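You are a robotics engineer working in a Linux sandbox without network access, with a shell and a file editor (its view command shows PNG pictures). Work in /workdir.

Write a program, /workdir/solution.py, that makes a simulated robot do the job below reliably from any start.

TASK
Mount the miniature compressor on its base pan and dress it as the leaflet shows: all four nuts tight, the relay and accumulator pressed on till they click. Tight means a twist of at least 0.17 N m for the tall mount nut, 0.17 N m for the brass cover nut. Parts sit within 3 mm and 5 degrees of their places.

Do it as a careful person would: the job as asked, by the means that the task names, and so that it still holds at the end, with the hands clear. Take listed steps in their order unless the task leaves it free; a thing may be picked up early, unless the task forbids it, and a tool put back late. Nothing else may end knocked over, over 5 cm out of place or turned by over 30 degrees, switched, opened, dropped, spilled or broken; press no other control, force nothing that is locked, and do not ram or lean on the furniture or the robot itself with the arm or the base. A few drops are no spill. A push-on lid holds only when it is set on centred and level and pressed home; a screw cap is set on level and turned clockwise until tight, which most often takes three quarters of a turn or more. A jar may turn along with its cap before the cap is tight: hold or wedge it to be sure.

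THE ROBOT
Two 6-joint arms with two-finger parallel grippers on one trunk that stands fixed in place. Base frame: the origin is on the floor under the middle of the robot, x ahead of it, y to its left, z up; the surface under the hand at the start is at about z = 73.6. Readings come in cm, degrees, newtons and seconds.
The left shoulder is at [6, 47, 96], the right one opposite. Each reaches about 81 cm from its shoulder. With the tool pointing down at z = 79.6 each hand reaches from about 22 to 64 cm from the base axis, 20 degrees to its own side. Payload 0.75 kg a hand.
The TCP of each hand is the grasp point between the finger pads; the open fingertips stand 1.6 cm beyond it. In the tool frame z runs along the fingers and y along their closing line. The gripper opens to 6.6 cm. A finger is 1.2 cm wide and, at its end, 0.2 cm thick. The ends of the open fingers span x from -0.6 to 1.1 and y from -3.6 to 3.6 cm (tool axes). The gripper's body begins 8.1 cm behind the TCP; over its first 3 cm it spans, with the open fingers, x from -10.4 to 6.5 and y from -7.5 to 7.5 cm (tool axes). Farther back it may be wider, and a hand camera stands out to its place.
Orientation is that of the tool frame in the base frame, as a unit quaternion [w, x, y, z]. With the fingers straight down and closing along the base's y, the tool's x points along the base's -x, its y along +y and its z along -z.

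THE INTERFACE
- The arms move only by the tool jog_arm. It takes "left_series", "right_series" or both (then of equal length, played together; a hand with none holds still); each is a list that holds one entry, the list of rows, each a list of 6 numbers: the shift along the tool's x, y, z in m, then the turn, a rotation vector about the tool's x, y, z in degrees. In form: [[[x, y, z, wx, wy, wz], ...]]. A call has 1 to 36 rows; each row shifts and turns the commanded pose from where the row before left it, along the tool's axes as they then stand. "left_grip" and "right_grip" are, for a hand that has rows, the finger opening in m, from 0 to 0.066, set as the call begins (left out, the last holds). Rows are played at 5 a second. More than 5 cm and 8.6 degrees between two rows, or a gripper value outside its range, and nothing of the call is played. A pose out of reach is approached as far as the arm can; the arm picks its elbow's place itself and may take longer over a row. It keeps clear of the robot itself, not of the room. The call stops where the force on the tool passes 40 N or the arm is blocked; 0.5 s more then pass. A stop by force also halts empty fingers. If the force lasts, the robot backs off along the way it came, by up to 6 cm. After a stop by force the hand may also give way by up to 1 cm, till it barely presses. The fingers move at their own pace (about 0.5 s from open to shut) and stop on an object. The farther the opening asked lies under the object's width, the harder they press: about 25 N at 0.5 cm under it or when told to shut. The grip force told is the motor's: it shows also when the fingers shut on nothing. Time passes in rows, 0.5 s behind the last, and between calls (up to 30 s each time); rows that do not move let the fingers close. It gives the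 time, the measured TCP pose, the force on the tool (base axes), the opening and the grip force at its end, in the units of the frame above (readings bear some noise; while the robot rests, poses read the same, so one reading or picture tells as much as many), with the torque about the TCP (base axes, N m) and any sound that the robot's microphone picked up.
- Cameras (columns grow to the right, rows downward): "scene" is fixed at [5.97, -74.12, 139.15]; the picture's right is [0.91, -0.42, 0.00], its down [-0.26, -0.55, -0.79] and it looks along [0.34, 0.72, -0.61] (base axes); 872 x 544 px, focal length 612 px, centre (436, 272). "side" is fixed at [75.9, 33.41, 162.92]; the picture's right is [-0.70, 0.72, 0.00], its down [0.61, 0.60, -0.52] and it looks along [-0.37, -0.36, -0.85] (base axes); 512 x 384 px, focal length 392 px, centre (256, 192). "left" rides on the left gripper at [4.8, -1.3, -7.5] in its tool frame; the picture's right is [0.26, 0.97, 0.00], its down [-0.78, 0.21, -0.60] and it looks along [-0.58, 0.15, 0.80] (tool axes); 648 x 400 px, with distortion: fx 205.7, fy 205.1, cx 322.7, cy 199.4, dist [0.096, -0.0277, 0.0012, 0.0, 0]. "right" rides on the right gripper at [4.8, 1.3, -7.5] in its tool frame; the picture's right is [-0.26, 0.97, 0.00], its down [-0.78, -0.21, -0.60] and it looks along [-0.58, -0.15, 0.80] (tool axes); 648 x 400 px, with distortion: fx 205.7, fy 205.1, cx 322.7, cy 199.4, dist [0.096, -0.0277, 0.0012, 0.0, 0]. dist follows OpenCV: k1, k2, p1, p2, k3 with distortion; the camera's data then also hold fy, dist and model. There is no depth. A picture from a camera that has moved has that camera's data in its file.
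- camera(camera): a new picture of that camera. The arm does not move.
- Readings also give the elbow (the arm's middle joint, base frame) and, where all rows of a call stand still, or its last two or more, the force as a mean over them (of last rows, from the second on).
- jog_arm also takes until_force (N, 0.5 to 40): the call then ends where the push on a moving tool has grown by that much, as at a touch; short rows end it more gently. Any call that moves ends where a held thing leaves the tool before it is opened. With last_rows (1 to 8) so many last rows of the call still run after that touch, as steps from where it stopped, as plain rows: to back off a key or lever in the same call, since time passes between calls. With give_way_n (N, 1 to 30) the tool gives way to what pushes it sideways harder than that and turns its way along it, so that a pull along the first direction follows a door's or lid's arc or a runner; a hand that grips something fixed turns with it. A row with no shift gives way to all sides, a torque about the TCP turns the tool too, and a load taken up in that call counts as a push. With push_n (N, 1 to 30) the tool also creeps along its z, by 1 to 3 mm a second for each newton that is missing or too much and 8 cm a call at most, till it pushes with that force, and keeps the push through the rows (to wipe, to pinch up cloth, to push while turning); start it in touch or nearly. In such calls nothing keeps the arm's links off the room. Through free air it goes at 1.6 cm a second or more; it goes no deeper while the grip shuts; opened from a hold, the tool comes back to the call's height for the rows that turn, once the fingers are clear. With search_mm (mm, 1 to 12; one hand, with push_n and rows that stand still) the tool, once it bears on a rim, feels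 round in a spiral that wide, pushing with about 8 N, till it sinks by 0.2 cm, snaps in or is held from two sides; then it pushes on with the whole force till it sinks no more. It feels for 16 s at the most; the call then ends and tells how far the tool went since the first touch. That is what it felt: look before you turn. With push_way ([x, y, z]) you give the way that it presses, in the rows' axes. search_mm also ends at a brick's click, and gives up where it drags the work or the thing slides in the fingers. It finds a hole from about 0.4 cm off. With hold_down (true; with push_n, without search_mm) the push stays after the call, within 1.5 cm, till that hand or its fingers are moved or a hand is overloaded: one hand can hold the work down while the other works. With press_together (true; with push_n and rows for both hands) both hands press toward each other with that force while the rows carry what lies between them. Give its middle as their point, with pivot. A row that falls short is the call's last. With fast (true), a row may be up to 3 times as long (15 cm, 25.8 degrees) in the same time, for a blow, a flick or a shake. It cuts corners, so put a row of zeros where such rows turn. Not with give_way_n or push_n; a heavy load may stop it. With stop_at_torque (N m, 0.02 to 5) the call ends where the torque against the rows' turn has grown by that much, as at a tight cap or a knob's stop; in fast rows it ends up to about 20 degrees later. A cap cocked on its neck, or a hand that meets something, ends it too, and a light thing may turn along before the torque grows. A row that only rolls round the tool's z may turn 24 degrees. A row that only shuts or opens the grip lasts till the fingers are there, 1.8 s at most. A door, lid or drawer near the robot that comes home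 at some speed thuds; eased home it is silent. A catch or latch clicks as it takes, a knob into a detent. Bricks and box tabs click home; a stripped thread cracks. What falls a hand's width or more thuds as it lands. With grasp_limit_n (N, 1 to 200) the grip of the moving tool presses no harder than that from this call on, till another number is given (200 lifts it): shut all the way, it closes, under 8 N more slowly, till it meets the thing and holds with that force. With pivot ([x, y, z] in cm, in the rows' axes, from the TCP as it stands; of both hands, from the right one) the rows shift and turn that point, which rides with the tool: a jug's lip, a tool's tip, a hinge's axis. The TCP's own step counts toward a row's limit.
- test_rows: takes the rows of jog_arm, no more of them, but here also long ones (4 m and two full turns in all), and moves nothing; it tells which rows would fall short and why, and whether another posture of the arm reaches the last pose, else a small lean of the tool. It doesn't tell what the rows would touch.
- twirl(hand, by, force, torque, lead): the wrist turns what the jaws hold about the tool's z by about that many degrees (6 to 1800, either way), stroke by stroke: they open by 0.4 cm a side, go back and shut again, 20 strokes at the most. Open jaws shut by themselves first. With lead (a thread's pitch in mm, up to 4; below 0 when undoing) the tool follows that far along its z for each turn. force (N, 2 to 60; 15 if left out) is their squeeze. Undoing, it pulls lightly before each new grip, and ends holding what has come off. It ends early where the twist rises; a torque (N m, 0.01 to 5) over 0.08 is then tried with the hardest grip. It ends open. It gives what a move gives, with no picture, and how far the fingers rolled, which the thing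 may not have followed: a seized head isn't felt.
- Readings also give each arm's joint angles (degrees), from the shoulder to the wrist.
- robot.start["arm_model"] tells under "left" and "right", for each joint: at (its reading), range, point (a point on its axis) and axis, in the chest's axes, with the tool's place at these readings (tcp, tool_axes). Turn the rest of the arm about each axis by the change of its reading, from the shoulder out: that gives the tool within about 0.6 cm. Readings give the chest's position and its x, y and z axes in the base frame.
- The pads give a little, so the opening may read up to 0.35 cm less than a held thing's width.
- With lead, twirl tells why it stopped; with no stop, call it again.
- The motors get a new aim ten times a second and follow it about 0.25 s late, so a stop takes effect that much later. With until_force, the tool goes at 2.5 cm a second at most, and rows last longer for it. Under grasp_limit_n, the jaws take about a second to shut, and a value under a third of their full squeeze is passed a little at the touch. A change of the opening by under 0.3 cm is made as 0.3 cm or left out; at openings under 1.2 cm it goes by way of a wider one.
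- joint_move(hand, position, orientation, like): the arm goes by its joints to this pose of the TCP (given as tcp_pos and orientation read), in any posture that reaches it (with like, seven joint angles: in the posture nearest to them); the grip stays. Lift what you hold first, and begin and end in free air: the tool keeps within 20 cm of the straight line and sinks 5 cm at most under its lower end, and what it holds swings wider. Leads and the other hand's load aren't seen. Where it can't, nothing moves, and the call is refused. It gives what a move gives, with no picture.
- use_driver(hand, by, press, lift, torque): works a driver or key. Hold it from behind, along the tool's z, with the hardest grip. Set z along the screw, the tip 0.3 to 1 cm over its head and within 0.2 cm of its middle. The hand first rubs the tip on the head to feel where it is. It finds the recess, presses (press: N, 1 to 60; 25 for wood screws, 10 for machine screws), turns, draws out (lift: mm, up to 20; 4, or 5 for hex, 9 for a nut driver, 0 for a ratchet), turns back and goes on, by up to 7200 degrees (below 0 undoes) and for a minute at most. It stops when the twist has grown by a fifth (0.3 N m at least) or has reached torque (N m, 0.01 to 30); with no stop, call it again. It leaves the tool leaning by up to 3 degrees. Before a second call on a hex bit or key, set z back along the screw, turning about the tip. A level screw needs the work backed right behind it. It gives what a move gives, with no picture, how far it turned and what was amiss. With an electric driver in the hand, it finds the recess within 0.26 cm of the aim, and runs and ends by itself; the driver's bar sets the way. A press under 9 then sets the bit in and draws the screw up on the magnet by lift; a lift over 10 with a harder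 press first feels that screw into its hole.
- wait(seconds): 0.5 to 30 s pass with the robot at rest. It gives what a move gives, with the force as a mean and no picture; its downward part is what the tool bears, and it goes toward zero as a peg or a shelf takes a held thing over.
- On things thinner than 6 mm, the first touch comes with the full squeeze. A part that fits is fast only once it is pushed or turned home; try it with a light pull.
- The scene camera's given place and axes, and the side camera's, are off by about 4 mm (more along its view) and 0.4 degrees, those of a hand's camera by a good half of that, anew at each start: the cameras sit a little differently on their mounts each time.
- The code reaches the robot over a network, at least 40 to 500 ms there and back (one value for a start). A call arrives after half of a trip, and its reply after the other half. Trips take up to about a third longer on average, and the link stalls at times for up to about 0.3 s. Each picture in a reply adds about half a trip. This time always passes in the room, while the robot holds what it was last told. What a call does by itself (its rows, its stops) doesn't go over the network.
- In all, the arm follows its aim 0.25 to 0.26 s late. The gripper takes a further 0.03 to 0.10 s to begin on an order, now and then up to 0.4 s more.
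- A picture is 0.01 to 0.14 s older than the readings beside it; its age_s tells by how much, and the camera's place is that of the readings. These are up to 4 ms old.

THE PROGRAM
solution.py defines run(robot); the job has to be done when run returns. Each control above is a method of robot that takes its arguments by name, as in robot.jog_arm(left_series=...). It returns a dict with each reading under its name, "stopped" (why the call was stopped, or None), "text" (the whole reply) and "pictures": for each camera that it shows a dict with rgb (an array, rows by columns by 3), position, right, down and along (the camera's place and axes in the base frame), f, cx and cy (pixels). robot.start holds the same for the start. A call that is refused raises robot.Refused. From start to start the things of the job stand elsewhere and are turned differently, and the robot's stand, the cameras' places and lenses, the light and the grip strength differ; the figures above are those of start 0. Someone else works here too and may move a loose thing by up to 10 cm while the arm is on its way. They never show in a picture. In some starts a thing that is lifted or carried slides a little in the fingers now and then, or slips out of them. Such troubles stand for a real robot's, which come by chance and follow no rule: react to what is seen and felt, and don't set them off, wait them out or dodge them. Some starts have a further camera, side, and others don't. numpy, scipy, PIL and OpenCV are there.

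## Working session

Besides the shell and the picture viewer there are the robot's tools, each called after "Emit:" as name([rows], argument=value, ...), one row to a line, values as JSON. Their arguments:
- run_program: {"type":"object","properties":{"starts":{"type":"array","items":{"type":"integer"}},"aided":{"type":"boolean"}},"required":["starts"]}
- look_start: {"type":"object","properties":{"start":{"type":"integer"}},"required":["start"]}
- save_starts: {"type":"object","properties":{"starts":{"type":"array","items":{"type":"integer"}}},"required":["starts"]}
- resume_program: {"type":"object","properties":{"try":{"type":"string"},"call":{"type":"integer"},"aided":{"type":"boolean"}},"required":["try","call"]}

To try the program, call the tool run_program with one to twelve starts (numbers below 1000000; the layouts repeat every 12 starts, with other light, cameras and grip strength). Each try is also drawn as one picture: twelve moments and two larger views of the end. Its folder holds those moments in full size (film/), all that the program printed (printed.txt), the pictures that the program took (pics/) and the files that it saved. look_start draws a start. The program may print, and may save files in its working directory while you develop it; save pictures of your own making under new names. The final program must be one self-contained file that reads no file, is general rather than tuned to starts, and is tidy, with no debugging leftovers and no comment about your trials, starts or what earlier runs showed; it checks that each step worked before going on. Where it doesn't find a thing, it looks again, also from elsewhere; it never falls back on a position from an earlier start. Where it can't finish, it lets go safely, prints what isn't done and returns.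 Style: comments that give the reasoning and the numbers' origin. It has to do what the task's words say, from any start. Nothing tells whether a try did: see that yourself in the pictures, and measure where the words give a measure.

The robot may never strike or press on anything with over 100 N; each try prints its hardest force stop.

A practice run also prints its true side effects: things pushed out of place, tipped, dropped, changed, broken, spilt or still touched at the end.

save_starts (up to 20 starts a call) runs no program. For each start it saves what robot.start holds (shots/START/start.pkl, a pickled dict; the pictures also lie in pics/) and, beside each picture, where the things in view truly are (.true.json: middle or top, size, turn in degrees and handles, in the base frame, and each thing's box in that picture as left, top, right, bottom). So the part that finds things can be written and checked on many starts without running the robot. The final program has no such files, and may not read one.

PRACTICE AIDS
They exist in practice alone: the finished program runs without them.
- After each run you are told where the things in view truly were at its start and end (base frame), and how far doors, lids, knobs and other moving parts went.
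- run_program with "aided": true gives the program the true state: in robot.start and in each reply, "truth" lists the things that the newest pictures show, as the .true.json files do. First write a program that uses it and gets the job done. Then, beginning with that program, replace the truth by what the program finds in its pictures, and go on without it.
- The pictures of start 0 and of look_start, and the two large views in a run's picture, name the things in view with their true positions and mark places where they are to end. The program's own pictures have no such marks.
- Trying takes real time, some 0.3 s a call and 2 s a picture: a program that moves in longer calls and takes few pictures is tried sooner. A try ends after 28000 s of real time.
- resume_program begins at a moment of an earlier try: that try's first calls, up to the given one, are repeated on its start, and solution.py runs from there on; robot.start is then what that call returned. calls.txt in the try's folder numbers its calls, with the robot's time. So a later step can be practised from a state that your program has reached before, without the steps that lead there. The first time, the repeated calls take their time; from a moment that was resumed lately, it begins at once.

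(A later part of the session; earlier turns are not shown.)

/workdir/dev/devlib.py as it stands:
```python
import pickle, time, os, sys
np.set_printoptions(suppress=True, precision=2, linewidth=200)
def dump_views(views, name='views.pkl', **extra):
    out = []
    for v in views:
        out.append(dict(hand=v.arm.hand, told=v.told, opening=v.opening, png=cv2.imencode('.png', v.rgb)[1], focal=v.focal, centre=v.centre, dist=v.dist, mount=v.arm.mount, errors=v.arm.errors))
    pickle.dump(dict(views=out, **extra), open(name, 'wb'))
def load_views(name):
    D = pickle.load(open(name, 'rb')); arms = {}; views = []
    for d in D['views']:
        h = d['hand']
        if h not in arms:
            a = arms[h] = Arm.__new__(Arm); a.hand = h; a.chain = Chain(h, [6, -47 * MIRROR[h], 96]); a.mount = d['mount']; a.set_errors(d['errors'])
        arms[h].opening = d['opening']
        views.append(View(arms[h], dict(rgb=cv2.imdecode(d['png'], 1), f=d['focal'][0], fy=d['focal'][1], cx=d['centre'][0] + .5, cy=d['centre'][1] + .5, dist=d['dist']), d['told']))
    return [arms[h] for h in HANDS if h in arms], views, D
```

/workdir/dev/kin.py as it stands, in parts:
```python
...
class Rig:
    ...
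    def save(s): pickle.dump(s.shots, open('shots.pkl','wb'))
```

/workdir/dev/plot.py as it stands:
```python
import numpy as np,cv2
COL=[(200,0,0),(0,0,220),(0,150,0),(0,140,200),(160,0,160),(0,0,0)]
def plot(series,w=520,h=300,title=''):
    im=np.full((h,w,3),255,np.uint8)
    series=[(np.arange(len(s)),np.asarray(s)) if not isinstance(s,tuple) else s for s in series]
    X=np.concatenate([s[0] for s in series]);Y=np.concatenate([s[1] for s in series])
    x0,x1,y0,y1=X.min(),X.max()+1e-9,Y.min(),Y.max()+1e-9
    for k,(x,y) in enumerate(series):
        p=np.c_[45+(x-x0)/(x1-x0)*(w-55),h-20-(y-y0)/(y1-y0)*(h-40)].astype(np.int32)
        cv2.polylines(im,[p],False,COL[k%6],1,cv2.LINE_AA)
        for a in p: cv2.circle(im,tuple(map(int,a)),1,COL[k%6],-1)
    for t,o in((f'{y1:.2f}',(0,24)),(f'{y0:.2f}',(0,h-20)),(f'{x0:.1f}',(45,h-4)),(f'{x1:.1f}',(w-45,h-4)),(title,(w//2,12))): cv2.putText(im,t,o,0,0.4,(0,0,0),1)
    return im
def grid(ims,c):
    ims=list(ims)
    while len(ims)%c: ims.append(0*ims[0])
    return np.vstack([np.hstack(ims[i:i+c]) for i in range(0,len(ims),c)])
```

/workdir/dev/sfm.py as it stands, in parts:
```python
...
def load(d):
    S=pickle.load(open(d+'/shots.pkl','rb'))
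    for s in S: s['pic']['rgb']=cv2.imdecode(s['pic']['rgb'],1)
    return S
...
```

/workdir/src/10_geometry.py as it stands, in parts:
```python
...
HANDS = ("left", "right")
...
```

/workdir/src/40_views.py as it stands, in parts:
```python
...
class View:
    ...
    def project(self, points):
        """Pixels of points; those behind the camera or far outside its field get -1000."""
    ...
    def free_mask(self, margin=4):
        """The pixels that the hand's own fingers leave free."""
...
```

Emit:
run_program(starts=[0,1,2,3,4,5,6,7,8,9,10,11])

```text
start 0: the program ran to its end; ended at 169 s after 152 calls; force stops 0; side effects: none; picture: runs/009_start0/film.png
truly, at the start (base frame, cm): miniature compressor middle [51.1, -28.5, 80.3], turned -88.0 degrees; black rubber mount middle [30.2, 25.6, 75.4], turned -34.0 degrees; red rubber bush middle [43.9, 14.4, 75.3], turned 11.0 degrees; black rubber mount middle [58.2, 29.5, 75.4], turned -3.0 degrees; red rubber bush middle [49.7, 14.7, 75.3], turned 34.0 degrees; black rubber mount middle [52.3, 26.2, 75.4], turned -98.0 degrees; red rubber bush middle [30.9, 3.9, 75.3], turned -71.0 degrees; overload protector middle [42.5, -41.7, 74.4], turned -10.0 degrees; round terminal cover middle [32.5, -15.8, 76.0], turned -72.0 degrees; tall mount nut middle [36.7, 18.6, 75.8], turned -179.0 degrees; tall mount nut middle [41.9, 33.1, 74.9], turned 16.0 degrees; tall mount nut middle [60.7, 22.0, 74.8], turned -89.0 degrees; suction accumulator middle [34.0, -39.7, 76.1], turned 59.0 degrees; blue start relay middle [58.1, 14.9, 75.5], turned -127.0 degrees; brass cover nut middle [29.5, -26.8, 74.7], turned 106.0 degrees; beige kit board middle [45.0, -4.2, 74.7], turned -88.0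 degrees
truly, at the end (base frame, cm): miniature compressor middle [51.1, -28.5, 80.3], turned -88.0 degrees; black rubber mount middle [30.2, 25.6, 75.4], turned -34.0 degrees; red rubber bush middle [43.9, 14.4, 75.3], turned 11.0 degrees; black rubber mount middle [58.2, 29.5, 75.4], turned -3.0 degrees; red rubber bush middle [49.7, 14.7, 75.3], turned 34.0 degrees; black rubber mount middle [52.3, 26.2, 75.4], turned -98.0 degrees; red rubber bush middle [30.9, 3.9, 75.3], turned -71.0 degrees; overload protector middle [42.5, -41.7, 74.4], turned -10.0 degrees; round terminal cover middle [32.5, -15.8, 76.0], turned -72.0 degrees; tall mount nut middle [36.7, 18.6, 75.8], turned -179.0 degrees; tall mount nut middle [41.9, 33.1, 74.9], turned 16.0 degrees; tall mount nut middle [60.7, 22.0, 74.8], turned -89.0 degrees; suction accumulator middle [34.0, -39.7, 76.1], turned 59.0 degrees; blue start relay middle [58.1, 14.9, 75.5], turned -127.0 degrees; brass cover nut middle [29.5, -26.8, 74.7], turned 106.0 degrees; folded work shirt middle [49.6, -61.5, 76.5], turned -87.0 degrees
238 [422, 464] 2.7 4523 115
[-0.56 -0.11 -0.06  0.74  2.78  1.06]
[ 1.12 -0.39  0.13 -2.2   1.12 -2.86]

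start 1: the program ran to its end; ended at 170 s after 152 calls; force stops 0; side effects: none; picture: runs/009_start1/film.png
truly, at the start (base frame, cm): miniature compressor middle [66.5, -24.5, 80.7], turned -79.0 degrees; black rubber mount middle [56.8, 25.2, 75.8], turned -173.0 degrees; red rubber bush middle [39.7, 26.7, 75.7], turned 148.0 degrees; black rubber mount middle [57.5, 16.5, 75.8], turned 96.0 degrees; red rubber bush middle [48.1, 33.0, 75.7], turned -131.0 degrees; black rubber mount middle [63.8, 18.4, 75.8], turned -166.0 degrees; red rubber bush middle [65.3, 24.5, 75.7], turned 41.0 degrees; overload protector middle [43.1, -25.0, 75.0], turned 82.0 degrees; round terminal cover middle [50.4, -35.8, 76.4], turned 159.0 degrees; tall mount nut middle [53.4, 35.7, 75.3], turned -14.0 degrees; tall mount nut middle [64.1, 32.9, 76.2], turned -28.0 degrees; tall mount nut middle [49.4, 20.8, 76.2], turned 90.0 degrees; suction accumulator middle [44.8, -7.0, 76.5], turned 0.0 degrees; blue start relay middle [36.8, 16.2, 75.0], turned 117.0 degrees; brass cover nut middle [41.8, -15.6, 74.8], turned -165.0 degrees; beige kit board middle [56.7, -1.5, 75.1], turned -79.0 degrees
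truly, at the end (base frame, cm): miniature compressor middle [66.5, -24.5, 80.7], turned -79.0 degrees; black rubber mount middle [56.8, 25.2, 75.8], turned -173.0 degrees; red rubber bush middle [39.7, 26.7, 75.7], turned 148.0 degrees; black rubber mount middle [57.5, 16.5, 75.8], turned 96.0 degrees; red rubber bush middle [48.1, 33.0, 75.7], turned -131.0 degrees; black rubber mount middle [63.8, 18.4, 75.8], turned -166.0 degrees; red rubber bush middle [65.3, 24.5, 75.7], turned 41.0 degrees; overload protector middle [43.1, -25.0, 75.0], turned 82.0 degrees; round terminal cover middle [50.4, -35.8, 76.4], turned 159.0 degrees; tall mount nut middle [53.4, 35.7, 75.3], turned -14.0 degrees; tall mount nut middle [64.1, 32.9, 76.2], turned -28.0 degrees; tall mount nut middle [49.4, 20.8, 76.2], turned 90.0 degrees; suction accumulator middle [44.8, -7.0, 76.5], turned 0.0 degrees; blue start relay middle [36.8, 16.2, 75.0], turned 117.0 degrees; brass cover nut middle [41.8, -15.6, 74.8], turned -165.0 degrees; short return bend middle [61.8, 54.2, 76.7], turned -79.0 degrees
127 [224, 223] 2.7 4522 114
[-0.77  0.25  0.01  3.49 -1.51 -0.26]
[-0.01  0.08  0.5  -0.92 -0.91 -0.94]

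start 2: the program ran to its end; ended at 168 s after 152 calls; force stops 0; side effects: none; picture: runs/009_start2/film.png
truly, at the start (base frame, cm): miniature compressor middle [60.1, -33.5, 79.9], turned 107.0 degrees; black rubber mount middle [36.3, 8.9, 74.6], turned 174.0 degrees; red rubber bush middle [36.6, 25.6, 74.9], turned -62.0 degrees; black rubber mount middle [58.8, 18.5, 75.0], turned -67.0 degrees; red rubber bush middle [50.3, 20.4, 74.9], turned 87.0 degrees; black rubber mount middle [47.7, 12.0, 75.0], turned 124.0 degrees; red rubber bush middle [43.4, 9.2, 74.9], turned 20.0 degrees; overload protector middle [38.9, -32.0, 74.2], turned -85.0 degrees; round terminal cover middle [47.5, -37.5, 75.6], turned 97.0 degrees; tall mount nut middle [65.1, 30.6, 74.5], turned 3.0 degrees; tall mount nut middle [52.7, 12.2, 75.4], turned -56.0 degrees; tall mount nut middle [59.7, 10.8, 75.4], turned 105.0 degrees; suction accumulator middle [45.0, -31.4, 75.7], turned 88.0 degrees; blue start relay middle [45.0, 32.9, 74.2], turned -18.0 degrees; brass cover nut middle [45.6, -19.9, 74.9], turned 38.0 degrees; beige kit board middle [54.1, -8.1, 74.3], turned -83.0 degrees
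truly, at the end (base frame, cm): miniature compressor middle [60.1, -33.5, 79.9], turned 107.0 degrees; black rubber mount middle [36.3, 8.9, 74.6], turned 174.0 degrees; red rubber bush middle [36.6, 25.6, 74.9], turned -62.0 degrees; black rubber mount middle [58.8, 18.5, 75.0], turned -67.0 degrees; red rubber bush middle [50.3, 20.4, 74.9], turned 87.0 degrees; black rubber mount middle [47.7, 12.0, 75.0], turned 124.0 degrees; red rubber bush middle [43.4, 9.2, 74.9], turned 20.0 degrees; overload protector middle [38.9, -32.0, 74.2], turned -85.0 degrees; round terminal cover middle [47.5, -37.5, 75.6], turned 97.0 degrees; tall mount nut middle [65.1, 30.6, 74.5], turned 3.0 degrees; tall mount nut middle [52.7, 12.2, 75.4], turned -56.0 degrees; tall mount nut middle [59.7, 10.8, 75.4], turned 105.0 degrees; suction accumulator middle [45.0, -31.4, 75.7], turned 88.0 degrees; blue start relay middle [45.0, 32.9, 74.2], turned -18.0 degrees; brass cover nut middle [45.6, -19.9, 74.9], turned 38.0 degrees; short return bend middle [62.3, 54.6, 75.9], turned -83.0 degrees
239 [394, 529] 2.7 4521 114
[ 0.16  0.22 -0.08 -1.27  0.25 -2.3 ]
[ 1.43 -0.73  0.22 -3.86 -1.42 -2.9 ]

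start 3: the program ran to its end; ended at 170 s after 152 calls; force stops 0; side effects: none; picture: runs/009_start3/film.png
truly, at the start (base frame, cm): miniature compressor middle [69.2, -36.8, 79.8], turned -81.0 degrees; black rubber mount middle [39.2, 6.7, 74.8], turned 12.0 degrees; red rubber bush middle [64.9, 20.8, 74.3], turned -120.0 degrees; black rubber mount middle [64.3, 28.8, 74.4], turned 26.0 degrees; red rubber bush middle [56.4, 29.8, 74.2], turned 6.0 degrees; black rubber mount middle [50.5, 23.6, 74.8], turned -147.0 degrees; red rubber bush middle [50.0, 15.8, 74.7], turned -161.0 degrees; overload protector middle [55.9, -43.2, 74.9], turned 159.0 degrees; round terminal cover middle [38.6, -22.2, 75.2], turned 119.0 degrees; tall mount nut middle [36.3, 11.6, 75.2], turned 79.0 degrees; tall mount nut middle [38.5, 25.8, 75.2], turned -38.0 degrees; tall mount nut middle [43.2, 14.0, 75.2], turned 173.0 degrees; suction accumulator middle [42.7, -50.6, 74.6], turned -86.0 degrees; blue start relay middle [33.1, 23.1, 74.1], turned -38.0 degrees; brass cover nut middle [38.1, -29.0, 73.8], turned -77.0 degrees; beige kit board middle [52.7, -8.3, 74.2], turned -84.0 degrees
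truly, at the end (base frame, cm): miniature compressor middle [69.2, -36.8, 79.8], turned -81.0 degrees; black rubber mount middle [39.2, 6.7, 74.8], turned 12.0 degrees; red rubber bush middle [64.9, 20.8, 74.3], turned -120.0 degrees; black rubber mount middle [64.3, 28.8, 74.4], turned 26.0 degrees; red rubber bush middle [56.4, 29.8, 74.2], turned 6.0 degrees; black rubber mount middle [50.5, 23.6, 74.8], turned -147.0 degrees; red rubber bush middle [50.0, 15.8, 74.7], turned -161.0 degrees; overload protector middle [55.9, -43.2, 74.9], turned 159.0 degrees; round terminal cover middle [38.6, -22.2, 75.2], turned 119.0 degrees; tall mount nut middle [36.3, 11.6, 75.2], turned 79.0 degrees; tall mount nut middle [38.5, 25.8, 75.2], turned -38.0 degrees; tall mount nut middle [43.2, 14.0, 75.2], turned 173.0 degrees; suction accumulator middle [42.7, -50.6, 74.6], turned -86.0 degrees; blue start relay middle [33.1, 23.1, 74.1], turned -38.0 degrees; brass cover nut middle [38.1, -29.0, 73.8], turned -77.0 degrees; short return bend middle [61.2, 54.3, 75.8], turned -84.0 degrees
202 [331, 436] 2.8 4522 114
[-1.45 -0.28  0.42  3.69  0.78 -0.57]
[ 0.53  0.14 -0.01 -0.95 -0.06 -1.55]

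start 4: the program ran to its end; ended at 196 s after 152 calls; force stops 0; side effects: none; picture: runs/009_start4/film.png
truly, at the start (base frame, cm): miniature compressor middle [46.7, -39.8, 81.2], turned -103.0 degrees; black rubber mount middle [35.5, 2.9, 76.0], turned 4.0 degrees; red rubber bush middle [38.8, 11.8, 76.2], turned 148.0 degrees; black rubber mount middle [58.1, 2.1, 76.3], turned -6.0 degrees; red rubber bush middle [44.4, 21.7, 76.2], turned -146.0 degrees; black rubber mount middle [58.3, 18.2, 76.3], turned -54.0 degrees; red rubber bush middle [62.4, 6.8, 76.2], turned -81.0 degrees; overload protector middle [33.0, -34.7, 76.4], turned -167.0 degrees; round terminal cover middle [25.2, -37.5, 76.6], turned -169.0 degrees; tall mount nut middle [51.1, 10.4, 76.7], turned -115.0 degrees; tall mount nut middle [64.4, 17.6, 76.7], turned -81.0 degrees; tall mount nut middle [39.2, -4.5, 76.7], turned 156.0 degrees; suction accumulator middle [28.5, -22.9, 76.6], turned 165.0 degrees; blue start relay middle [42.6, 16.9, 76.5], turned -129.0 degrees; brass cover nut middle [37.2, -36.1, 76.2], turned 166.0 degrees; beige kit board middle [47.2, -14.8, 75.7], turned -103.0 degrees
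truly, at the end (base frame, cm): miniature compressor middle [46.7, -39.8, 81.2], turned -103.0 degrees; black rubber mount middle [35.5, 2.9, 76.0], turned 4.0 degrees; red rubber bush middle [38.8, 11.8, 76.2], turned 148.0 degrees; black rubber mount middle [58.1, 2.1, 76.3], turned -6.0 degrees; red rubber bush middle [44.4, 21.7, 76.2], turned -146.0 degrees; black rubber mount middle [58.3, 18.2, 76.3], turned -54.0 degrees; red rubber bush middle [62.4, 6.8, 76.2], turned -81.0 degrees; overload protector middle [33.0, -34.7, 76.4], turned -167.0 degrees; round terminal cover middle [25.2, -37.5, 76.6], turned -169.0 degrees; tall mount nut middle [51.1, 10.4, 76.7], turned -115.0 degrees; tall mount nut middle [64.4, 17.6, 76.7], turned -81.0 degrees; tall mount nut middle [39.2, -4.5, 76.7], turned 156.0 degrees; suction accumulator middle [28.5, -22.9, 76.6], turned 165.0 degrees; blue start relay middle [42.6, 16.9, 76.5], turned -129.0 degrees; brass cover nut middle [37.2, -36.1, 76.2], turned 166.0 degrees; folded work shirt middle [36.7, -71.3, 77.5], turned -102.0 degrees
156 [229, 343] 2.7 4549 129
[-0.81  0.07 -0.44  2.03  0.43  1.01]
[ 0.73  0.55  0.03 -2.77 -0.45  3.36]

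start 5: the program ran to its end; ended at 170 s after 152 calls; force stops 0; side effects: none; picture: runs/009_start5/film.png
truly, at the start (base frame, cm): miniature compressor middle [64.3, -24.2, 81.2], turned -79.0 degrees; black rubber mount middle [37.0, 32.9, 75.9], turned -130.0 degrees; red rubber bush middle [55.6, 36.7, 75.7], turned -99.0 degrees; black rubber mount middle [58.9, 20.2, 76.2], turned 125.0 degrees; red rubber bush middle [43.8, 29.1, 76.1], turned 154.0 degrees; black rubber mount middle [47.2, 35.6, 75.8], turned -65.0 degrees; red rubber bush middle [43.6, 11.9, 76.1], turned -89.0 degrees; overload protector middle [52.1, -18.9, 76.3], turned -135.0 degrees; round terminal cover middle [46.1, -12.9, 76.8], turned -82.0 degrees; tall mount nut middle [44.4, 22.7, 76.6], turned -106.0 degrees; tall mount nut middle [59.1, 31.4, 76.6], turned -172.0 degrees; tall mount nut middle [34.4, 26.2, 76.6], turned 155.0 degrees; suction accumulator middle [50.4, -38.1, 76.9], turned 84.0 degrees; blue start relay middle [37.4, 10.3, 76.4], turned 153.0 degrees; brass cover nut middle [38.1, -1.5, 75.6], turned 99.0 degrees; base pan middle [58.0, 1.1, 78.2], turned -79.0 degrees
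truly, at the end (base frame, cm): miniature compressor middle [64.3, -24.2, 81.2], turned -79.0 degrees; black rubber mount middle [37.0, 32.9, 75.9], turned -130.0 degrees; red rubber bush middle [55.6, 36.7, 75.7], turned -99.0 degrees; black rubber mount middle [58.9, 20.2, 76.2], turned 125.0 degrees; red rubber bush middle [43.8, 29.1, 76.1], turned 154.0 degrees; black rubber mount middle [47.2, 35.6, 75.8], turned -65.0 degrees; red rubber bush middle [43.6, 11.9, 76.1], turned -89.0 degrees; overload protector middle [52.1, -18.9, 76.3], turned -135.0 degrees; round terminal cover middle [46.1, -12.9, 76.8], turned -82.0 degrees; tall mount nut middle [44.4, 22.7, 76.6], turned -106.0 degrees; tall mount nut middle [59.1, 31.4, 76.6], turned -172.0 degrees; tall mount nut middle [34.4, 26.2, 76.6], turned 155.0 degrees; suction accumulator middle [50.4, -38.1, 76.9], turned 84.0 degrees; blue start relay middle [37.4, 10.3, 76.4], turned 153.0 degrees; brass cover nut middle [38.1, -1.5, 75.6], turned 99.0 degrees; short return bend middle [59.2, 54.5, 77.2], turned -79.0 degrees
163 [297, 297] 2.5 4550 110
[ 1.1  -0.24 -0.47 -1.9  -1.87 -1.42]
[-1.48 -0.73 -0.    3.02 -0.08 -1.35]

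start 6: the program ran to its end; ended at 186 s after 152 calls; force stops 0; side effects: none; picture: runs/009_start6/film.png
truly, at the start (base frame, cm): miniature compressor middle [49.3, -35.7, 79.9], turned -94.0 degrees; black rubber mount middle [32.8, 26.3, 74.5], turned -141.0 degrees; red rubber bush middle [48.6, 26.6, 74.3], turned 175.0 degrees; black rubber mount middle [32.3, 20.5, 74.5], turned 32.0 degrees; red rubber bush middle [38.2, 20.5, 74.9], turned 135.0 degrees; black rubber mount middle [55.9, 6.9, 75.0], turned 140.0 degrees; red rubber bush middle [54.4, 19.1, 74.9], turned 150.0 degrees; overload protector middle [45.6, -23.9, 75.1], turned -148.0 degrees; round terminal cover middle [27.9, -39.4, 75.3], turned -97.0 degrees; tall mount nut middle [64.5, 14.3, 74.4], turned 87.0 degrees; tall mount nut middle [61.7, 19.6, 75.4], turned 70.0 degrees; tall mount nut middle [34.9, 14.1, 75.4], turned 126.0 degrees; suction accumulator middle [34.3, -24.9, 75.7], turned 68.0 degrees; blue start relay middle [38.6, -3.6, 75.1], turned -3.0 degrees; brass cover nut middle [38.6, -35.3, 74.9], turned -24.0 degrees; base pan middle [50.0, -9.7, 77.0], turned -94.0 degrees
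truly, at the end (base frame, cm): miniature compressor middle [49.3, -35.7, 79.9], turned -94.0 degrees; black rubber mount middle [32.8, 26.3, 74.5], turned -141.0 degrees; red rubber bush middle [48.6, 26.6, 74.3], turned 175.0 degrees; black rubber mount middle [32.3, 20.5, 74.5], turned 32.0 degrees; red rubber bush middle [38.2, 20.5, 74.9], turned 135.0 degrees; black rubber mount middle [55.9, 6.9, 75.0], turned 140.0 degrees; red rubber bush middle [54.4, 19.1, 74.9], turned 150.0 degrees; overload protector middle [45.6, -23.9, 75.1], turned -148.0 degrees; round terminal cover middle [27.9, -39.4, 75.3], turned -97.0 degrees; tall mount nut middle [64.5, 14.3, 74.4], turned 87.0 degrees; tall mount nut middle [61.7, 19.6, 75.4], turned 70.0 degrees; tall mount nut middle [34.9, 14.1, 75.4], turned 126.0 degrees; suction accumulator middle [34.3, -24.9, 75.7], turned 68.0 degrees; blue start relay middle [38.6, -3.6, 75.1], turned -3.0 degrees; brass cover nut middle [38.6, -35.3, 74.9], turned -24.0 degrees; folded work shirt middle [44.4, -68.3, 76.1], turned -93.0 degrees
219 [327, 491] 2.6 4548 120
[ 0.18  0.18 -0.5   0.46 -0.64 -3.44]
[-0.38 -0.08  0.16  0.2   0.33  1.04]

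start 7: the program ran to its end; ended at 197 s after 152 calls; force stops 0; side effects: none; picture: runs/009_start7/film.png
truly, at the start (base frame, cm): miniature compressor middle [41.6, -39.4, 81.3], turned -96.0 degrees; black rubber mount middle [42.7, 4.0, 76.4], turned 0.0 degrees; red rubber bush middle [50.5, 14.3, 76.3], turned -109.0 degrees; black rubber mount middle [48.6, 23.5, 76.0], turned -47.0 degrees; red rubber bush middle [43.5, 18.9, 76.3], turned 150.0 degrees; black rubber mount middle [35.4, 6.4, 76.0], turned -133.0 degrees; red rubber bush middle [56.0, 2.6, 76.3], turned -103.0 degrees; overload protector middle [22.6, -36.1, 75.6], turned 17.0 degrees; round terminal cover middle [22.8, -44.9, 76.6], turned 163.0 degrees; tall mount nut middle [59.7, 16.0, 76.8], turned -11.0 degrees; tall mount nut middle [40.4, 13.7, 76.8], turned -144.0 degrees; tall mount nut middle [67.7, 13.4, 76.8], turned -30.0 degrees; suction accumulator middle [26.8, -16.0, 76.1], turned 177.0 degrees; blue start relay middle [47.8, 5.7, 76.5], turned 105.0 degrees; brass cover nut middle [31.4, -7.6, 75.4], turned 174.0 degrees; beige kit board middle [46.0, -14.2, 75.7], turned -104.0 degrees
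truly, at the end (base frame, cm): miniature compressor middle [41.6, -39.4, 81.3], turned -96.0 degrees; black rubber mount middle [42.7, 4.0, 76.4], turned 0.0 degrees; red rubber bush middle [50.5, 14.3, 76.3], turned -109.0 degrees; black rubber mount middle [48.6, 23.5, 76.0], turned -47.0 degrees; red rubber bush middle [43.5, 18.9, 76.3], turned 150.0 degrees; black rubber mount middle [35.4, 6.4, 76.0], turned -133.0 degrees; red rubber bush middle [56.0, 2.6, 76.3], turned -103.0 degrees; overload protector middle [22.6, -36.1, 75.6], turned 17.0 degrees; round terminal cover middle [22.8, -44.9, 76.6], turned 163.0 degrees; tall mount nut middle [59.7, 16.0, 76.8], turned -11.0 degrees; tall mount nut middle [40.4, 13.7, 76.8], turned -144.0 degrees; tall mount nut middle [67.7, 13.4, 76.8], turned -30.0 degrees; suction accumulator middle [26.8, -16.0, 76.1], turned 177.0 degrees; blue start relay middle [47.8, 5.7, 76.5], turned 105.0 degrees; brass cover nut middle [31.4, -7.6, 75.4], turned 174.0 degrees; folded work shirt middle [34.7, -70.5, 77.5], turned -103.0 degrees
187 [300, 387] 2.5 4535 131
[-0.22  0.21 -0.28  1.71 -1.68 -1.22]
[-0.18  0.03  0.1  -0.97 -0.48  1.23]

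start 8: the program ran to its end; ended at 179 s after 152 calls; force stops 0; side effects: none; picture: runs/009_start8/film.png
truly, at the start (base frame, cm): miniature compressor middle [48.6, -29.1, 80.3], turned -97.0 degrees; black rubber mount middle [66.3, 30.1, 74.9], turned 42.0 degrees; red rubber bush middle [54.5, 16.9, 75.2], turned 105.0 degrees; black rubber mount middle [41.9, 21.4, 75.3], turned -113.0 degrees; red rubber bush middle [59.6, 15.3, 75.2], turned 56.0 degrees; black rubber mount middle [37.0, 28.7, 75.3], turned -89.0 degrees; red rubber bush middle [35.5, 9.8, 75.2], turned -4.0 degrees; overload protector middle [37.3, -31.0, 75.4], turned -101.0 degrees; round terminal cover middle [27.5, -33.4, 75.8], turned 18.0 degrees; tall mount nut middle [50.5, 32.9, 74.8], turned 100.0 degrees; tall mount nut middle [63.1, 21.1, 75.7], turned -174.0 degrees; tall mount nut middle [52.9, 24.2, 75.7], turned 154.0 degrees; suction accumulator middle [35.9, -1.4, 76.0], turned 64.0 degrees; blue start relay middle [32.1, 22.9, 74.6], turned -103.0 degrees; brass cover nut middle [29.4, -9.1, 74.7], turned 86.0 degrees; beige kit board middle [46.3, -4.1, 74.7], turned -97.0 degrees
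truly, at the end (base frame, cm): miniature compressor middle [48.6, -29.1, 80.3], turned -97.0 degrees; black rubber mount middle [66.3, 30.1, 74.9], turned 42.0 degrees; red rubber bush middle [54.5, 16.9, 75.2], turned 105.0 degrees; black rubber mount middle [41.9, 21.4, 75.3], turned -113.0 degrees; red rubber bush middle [59.6, 15.3, 75.2], turned 56.0 degrees; black rubber mount middle [37.0, 28.7, 75.3], turned -89.0 degrees; red rubber bush middle [35.5, 9.8, 75.2], turned -4.0 degrees; overload protector middle [37.3, -31.0, 75.4], turned -101.0 degrees; round terminal cover middle [27.5, -33.4, 75.8], turned 18.0 degrees; tall mount nut middle [50.5, 32.9, 74.8], turned 100.0 degrees; tall mount nut middle [63.1, 21.1, 75.7], turned -174.0 degrees; tall mount nut middle [52.9, 24.2, 75.7], turned 154.0 degrees; suction accumulator middle [35.9, -1.4, 76.0], turned 64.0 degrees; blue start relay middle [32.1, 22.9, 74.6], turned -103.0 degrees; brass cover nut middle [29.4, -9.1, 74.7], turned 86.0 degrees; folded work shirt middle [42.1, -61.4, 76.5], turned -96.0 degrees
218 [397, 402] 2.6 4536 120
[ 0.27 -0.14 -0.12 -0.06 -1.    1.47]
[-0.56  0.22 -0.08  0.92  0.04  1.45]

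start 9: the program ran to its end; ended at 178 s after 152 calls; force stops 0; side effects: none; picture: runs/009_start9/film.png
truly, at the start (base frame, cm): miniature compressor middle [50.7, -22.5, 81.5], turned 97.0 degrees; black rubber mount middle [28.0, 20.8, 76.6], turned 111.0 degrees; red rubber bush middle [30.7, 14.3, 76.5], turned 41.0 degrees; black rubber mount middle [24.0, 36.5, 76.3], turned 179.0 degrees; red rubber bush middle [47.0, 37.1, 76.5], turned 11.0 degrees; black rubber mount middle [29.5, 32.9, 76.6], turned -90.0 degrees; red rubber bush middle [44.6, 28.8, 76.5], turned -155.0 degrees; overload protector middle [39.1, -14.2, 76.7], turned -145.0 degrees; round terminal cover middle [38.5, -29.9, 77.2], turned -161.0 degrees; tall mount nut middle [51.8, 32.3, 77.0], turned 178.0 degrees; tall mount nut middle [52.6, 20.7, 77.0], turned 29.0 degrees; tall mount nut middle [49.9, 26.8, 77.0], turned 9.0 degrees; suction accumulator middle [33.0, -20.5, 77.3], turned 85.0 degrees; blue start relay middle [34.6, 18.0, 76.7], turned 139.0 degrees; brass cover nut middle [29.8, -0.6, 76.5], turned -137.0 degrees; beige kit board middle [43.2, 2.3, 75.9], turned -82.0 degrees
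truly, at the end (base frame, cm): miniature compressor middle [50.7, -22.5, 81.5], turned 97.0 degrees; black rubber mount middle [28.0, 20.8, 76.6], turned 111.0 degrees; red rubber bush middle [30.7, 14.3, 76.5], turned 41.0 degrees; black rubber mount middle [24.0, 36.5, 76.3], turned 179.0 degrees; red rubber bush middle [47.0, 37.1, 76.5], turned 11.0 degrees; black rubber mount middle [29.5, 32.9, 76.6], turned -90.0 degrees; red rubber bush middle [44.6, 28.8, 76.5], turned -155.0 degrees; overload protector middle [39.1, -14.2, 76.7], turned -145.0 degrees; round terminal cover middle [38.5, -29.9, 77.2], turned -161.0 degrees; tall mount nut middle [51.8, 32.3, 77.0], turned 178.0 degrees; tall mount nut middle [52.6, 20.7, 77.0], turned 29.0 degrees; tall mount nut middle [49.9, 26.8, 77.0], turned 9.0 degrees; suction accumulator middle [33.0, -20.5, 77.3], turned 85.0 degrees; blue start relay middle [34.6, 18.0, 76.7], turned 139.0 degrees; brass cover nut middle [29.8, -0.6, 76.5], turned -137.0 degrees; short return bend middle [50.8, 57.7, 77.5], turned -82.0 degrees
217 [412, 374] 2.4 4547 120
[ 0.41  0.24  0.14 -1.12 -0.25  2.32]
[-0.03  0.4  -0.19 -0.21  0.76 -2.65]

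start 10: the program ran to its end; ended at 212 s after 152 calls; force stops 0; side effects: none; picture: runs/009_start10/film.png
truly, at the start (base frame, cm): miniature compressor middle [47.7, -27.0, 81.7], turned 173.0 degrees; black rubber mount middle [34.6, 5.5, 76.8], turned -178.0 degrees; red rubber bush middle [55.4, 14.5, 76.7], turned 13.0 degrees; black rubber mount middle [35.6, 16.7, 76.4], turned 38.0 degrees; red rubber bush middle [42.2, 32.7, 75.8], turned -19.0 degrees; black rubber mount middle [49.0, 31.0, 76.4], turned 20.0 degrees; red rubber bush middle [37.6, 27.5, 75.8], turned 85.0 degrees; overload protector middle [36.6, -8.1, 76.9], turned -8.0 degrees; round terminal cover middle [28.5, -28.4, 77.4], turned 54.0 degrees; tall mount nut middle [67.4, 22.8, 77.2], turned 72.0 degrees; tall mount nut middle [63.2, 26.8, 77.2], turned 84.0 degrees; tall mount nut middle [47.8, 20.6, 77.2], turned 31.0 degrees; suction accumulator middle [33.6, -16.7, 77.5], turned 44.0 degrees; blue start relay middle [42.9, 16.0, 76.9], turned 67.0 degrees; brass cover nut middle [29.3, -7.2, 75.8], turned -143.0 degrees; beige kit board middle [46.6, -6.4, 76.1], turned -102.0 degrees
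truly, at the end (base frame, cm): miniature compressor middle [47.7, -27.0, 81.7], turned 173.0 degrees; black rubber mount middle [34.6, 5.5, 76.8], turned -178.0 degrees; red rubber bush middle [55.4, 14.5, 76.7], turned 13.0 degrees; black rubber mount middle [35.6, 16.7, 76.4], turned 38.0 degrees; red rubber bush middle [42.2, 32.7, 75.8], turned -19.0 degrees; black rubber mount middle [49.0, 31.0, 76.4], turned 20.0 degrees; red rubber bush middle [37.6, 27.5, 75.8], turned 85.0 degrees; overload protector middle [36.6, -8.1, 76.9], turned -8.0 degrees; round terminal cover middle [28.5, -28.4, 77.4], turned 54.0 degrees; tall mount nut middle [67.4, 22.8, 77.2], turned 72.0 degrees; tall mount nut middle [63.2, 26.8, 77.2], turned 84.0 degrees; tall mount nut middle [47.8, 20.6, 77.2], turned 31.0 degrees; suction accumulator middle [33.6, -16.7, 77.5], turned 44.0 degrees; blue start relay middle [42.9, 16.0, 76.9], turned 67.0 degrees; brass cover nut middle [29.3, -7.2, 75.8], turned -143.0 degrees; folded work shirt middle [37.6, -63.2, 77.9], turned -101.0 degrees
152 [249, 302] 2.3 4533 138
[-0.17 -0.38  0.06  0.48  2.24 -1.98]
[-0.91 -0.36  0.29  2.63  1.94  0.75]

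start 11: the program ran to its end; ended at 228 s after 152 calls; force stops 0; side effects: none; picture: runs/009_start11/film.png
truly, at the start (base frame, cm): miniature compressor middle [70.0, -27.9, 80.3], turned 6.0 degrees; black rubber mount middle [46.0, 15.2, 75.4], turned -9.0 degrees; red rubber bush middle [53.4, 21.9, 75.3], turned 70.0 degrees; black rubber mount middle [57.5, 37.3, 75.1], turned 27.0 degrees; red rubber bush middle [57.3, 31.5, 75.3], turned -77.0 degrees; black rubber mount middle [64.5, 39.4, 75.0], turned -153.0 degrees; red rubber bush middle [64.8, 28.9, 75.3], turned 31.0 degrees; overload protector middle [46.5, -5.9, 75.5], turned 122.0 degrees; round terminal cover middle [51.3, -33.0, 75.6], turned 29.0 degrees; tall mount nut middle [38.6, 15.0, 74.8], turned -75.0 degrees; tall mount nut middle [69.2, 35.8, 74.8], turned 102.0 degrees; tall mount nut middle [65.1, 21.5, 75.8], turned -175.0 degrees; suction accumulator middle [51.1, -21.8, 76.1], turned -45.0 degrees; blue start relay middle [56.0, 27.3, 75.5], turned 25.0 degrees; brass cover nut middle [51.2, -14.5, 75.3], turned 167.0 degrees; beige kit board middle [59.8, -0.1, 74.7], turned -76.0 degrees
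truly, at the end (base frame, cm): miniature compressor middle [70.0, -27.9, 80.3], turned 6.0 degrees; black rubber mount middle [46.0, 15.2, 75.4], turned -9.0 degrees; red rubber bush middle [53.4, 21.9, 75.3], turned 70.0 degrees; black rubber mount middle [57.5, 37.3, 75.1], turned 27.0 degrees; red rubber bush middle [57.3, 31.5, 75.3], turned -77.0 degrees; black rubber mount middle [64.5, 39.4, 75.0], turned -153.0 degrees; red rubber bush middle [64.8, 28.9, 75.3], turned 31.0 degrees; overload protector middle [46.5, -5.9, 75.5], turned 122.0 degrees; round terminal cover middle [51.3, -33.0, 75.6], turned 29.0 degrees; tall mount nut middle [38.6, 15.0, 74.8], turned -75.0 degrees; tall mount nut middle [69.2, 35.8, 74.8], turned 102.0 degrees; tall mount nut middle [65.1, 21.5, 75.8], turned -175.0 degrees; suction accumulator middle [51.1, -21.8, 76.1], turned -45.0 degrees; blue start relay middle [56.0, 27.3, 75.5], turned 25.0 degrees; brass cover nut middle [51.2, -14.5, 75.3], turned 167.0 degrees; short return bend middle [61.9, 55.8, 76.3], turned -76.0 degrees
128 [235, 229] 2.4 4536 138
[ 1.14 -0.21  0.19 -4.13 -1.28  1.44]
[-1.06 -0.56 -0.23  3.58 -1.39 -0.55]
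```

```bash
cd /workdir/dev && cat > env.py <<'E'
import glob as _g, json
for _f in sorted(_g.glob('/workdir/src/*.py'))+['/workdir/dev/devlib.py']: exec(compile(open(_f).read(),_f,'exec'))
from plot import plot, grid
import glob
def show(ims,c=None,name='a'):
    cv2.imwrite(f'/workdir/v/{name}.png', grid(ims,c) if c else ims)
E
python3 - <<'E'
from env import *
arms,views,D=load_views('../runs/009_start1/views.pkl')
ims=[]
for v in views:
    im=v.rgb[...,::-1].copy(); m=v.free_mask(0); e=cv2.Canny(m*255,50,100)>0; im[e]=(0,255,0)
    for p in v.project(D['spots']): cv2.circle(im,tuple(map(int,p)),2,(0,0,255),-1)
    ims.append(cv2.resize(im,None,fx=0.6,fy=0.6,interpolation=cv2.INTER_AREA))
show(ims,4)
ims=[];R=[]
for s in range(12):
    L=pickle.load(open(f'../runs/009_start{s}/views.pkl','rb'))['log']
    for a,b in zip(L,L[1:]):
        if b[1]: R.append((s,HANDS.index(b[0]),b[1],*(b[2]-a[2]),*(b[2]-b[3]),*b[3],*(b[3]-a[3])))
    if s<3:
      for j in range(6): ims.append(plot([[(l[2]-l[3])[j] for l in L],[0]+[np.clip((b[2]-a[2])[j]*.3,-.5,.5) for a,b in zip(L,L[1:])]],520,130,title=f'{s} {j}'))
show([ims[i*6+j] for j in range(6) for i in range(3)],3,'b')
np.save('lag.npy',R)
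E
```

```text
(no output)
```

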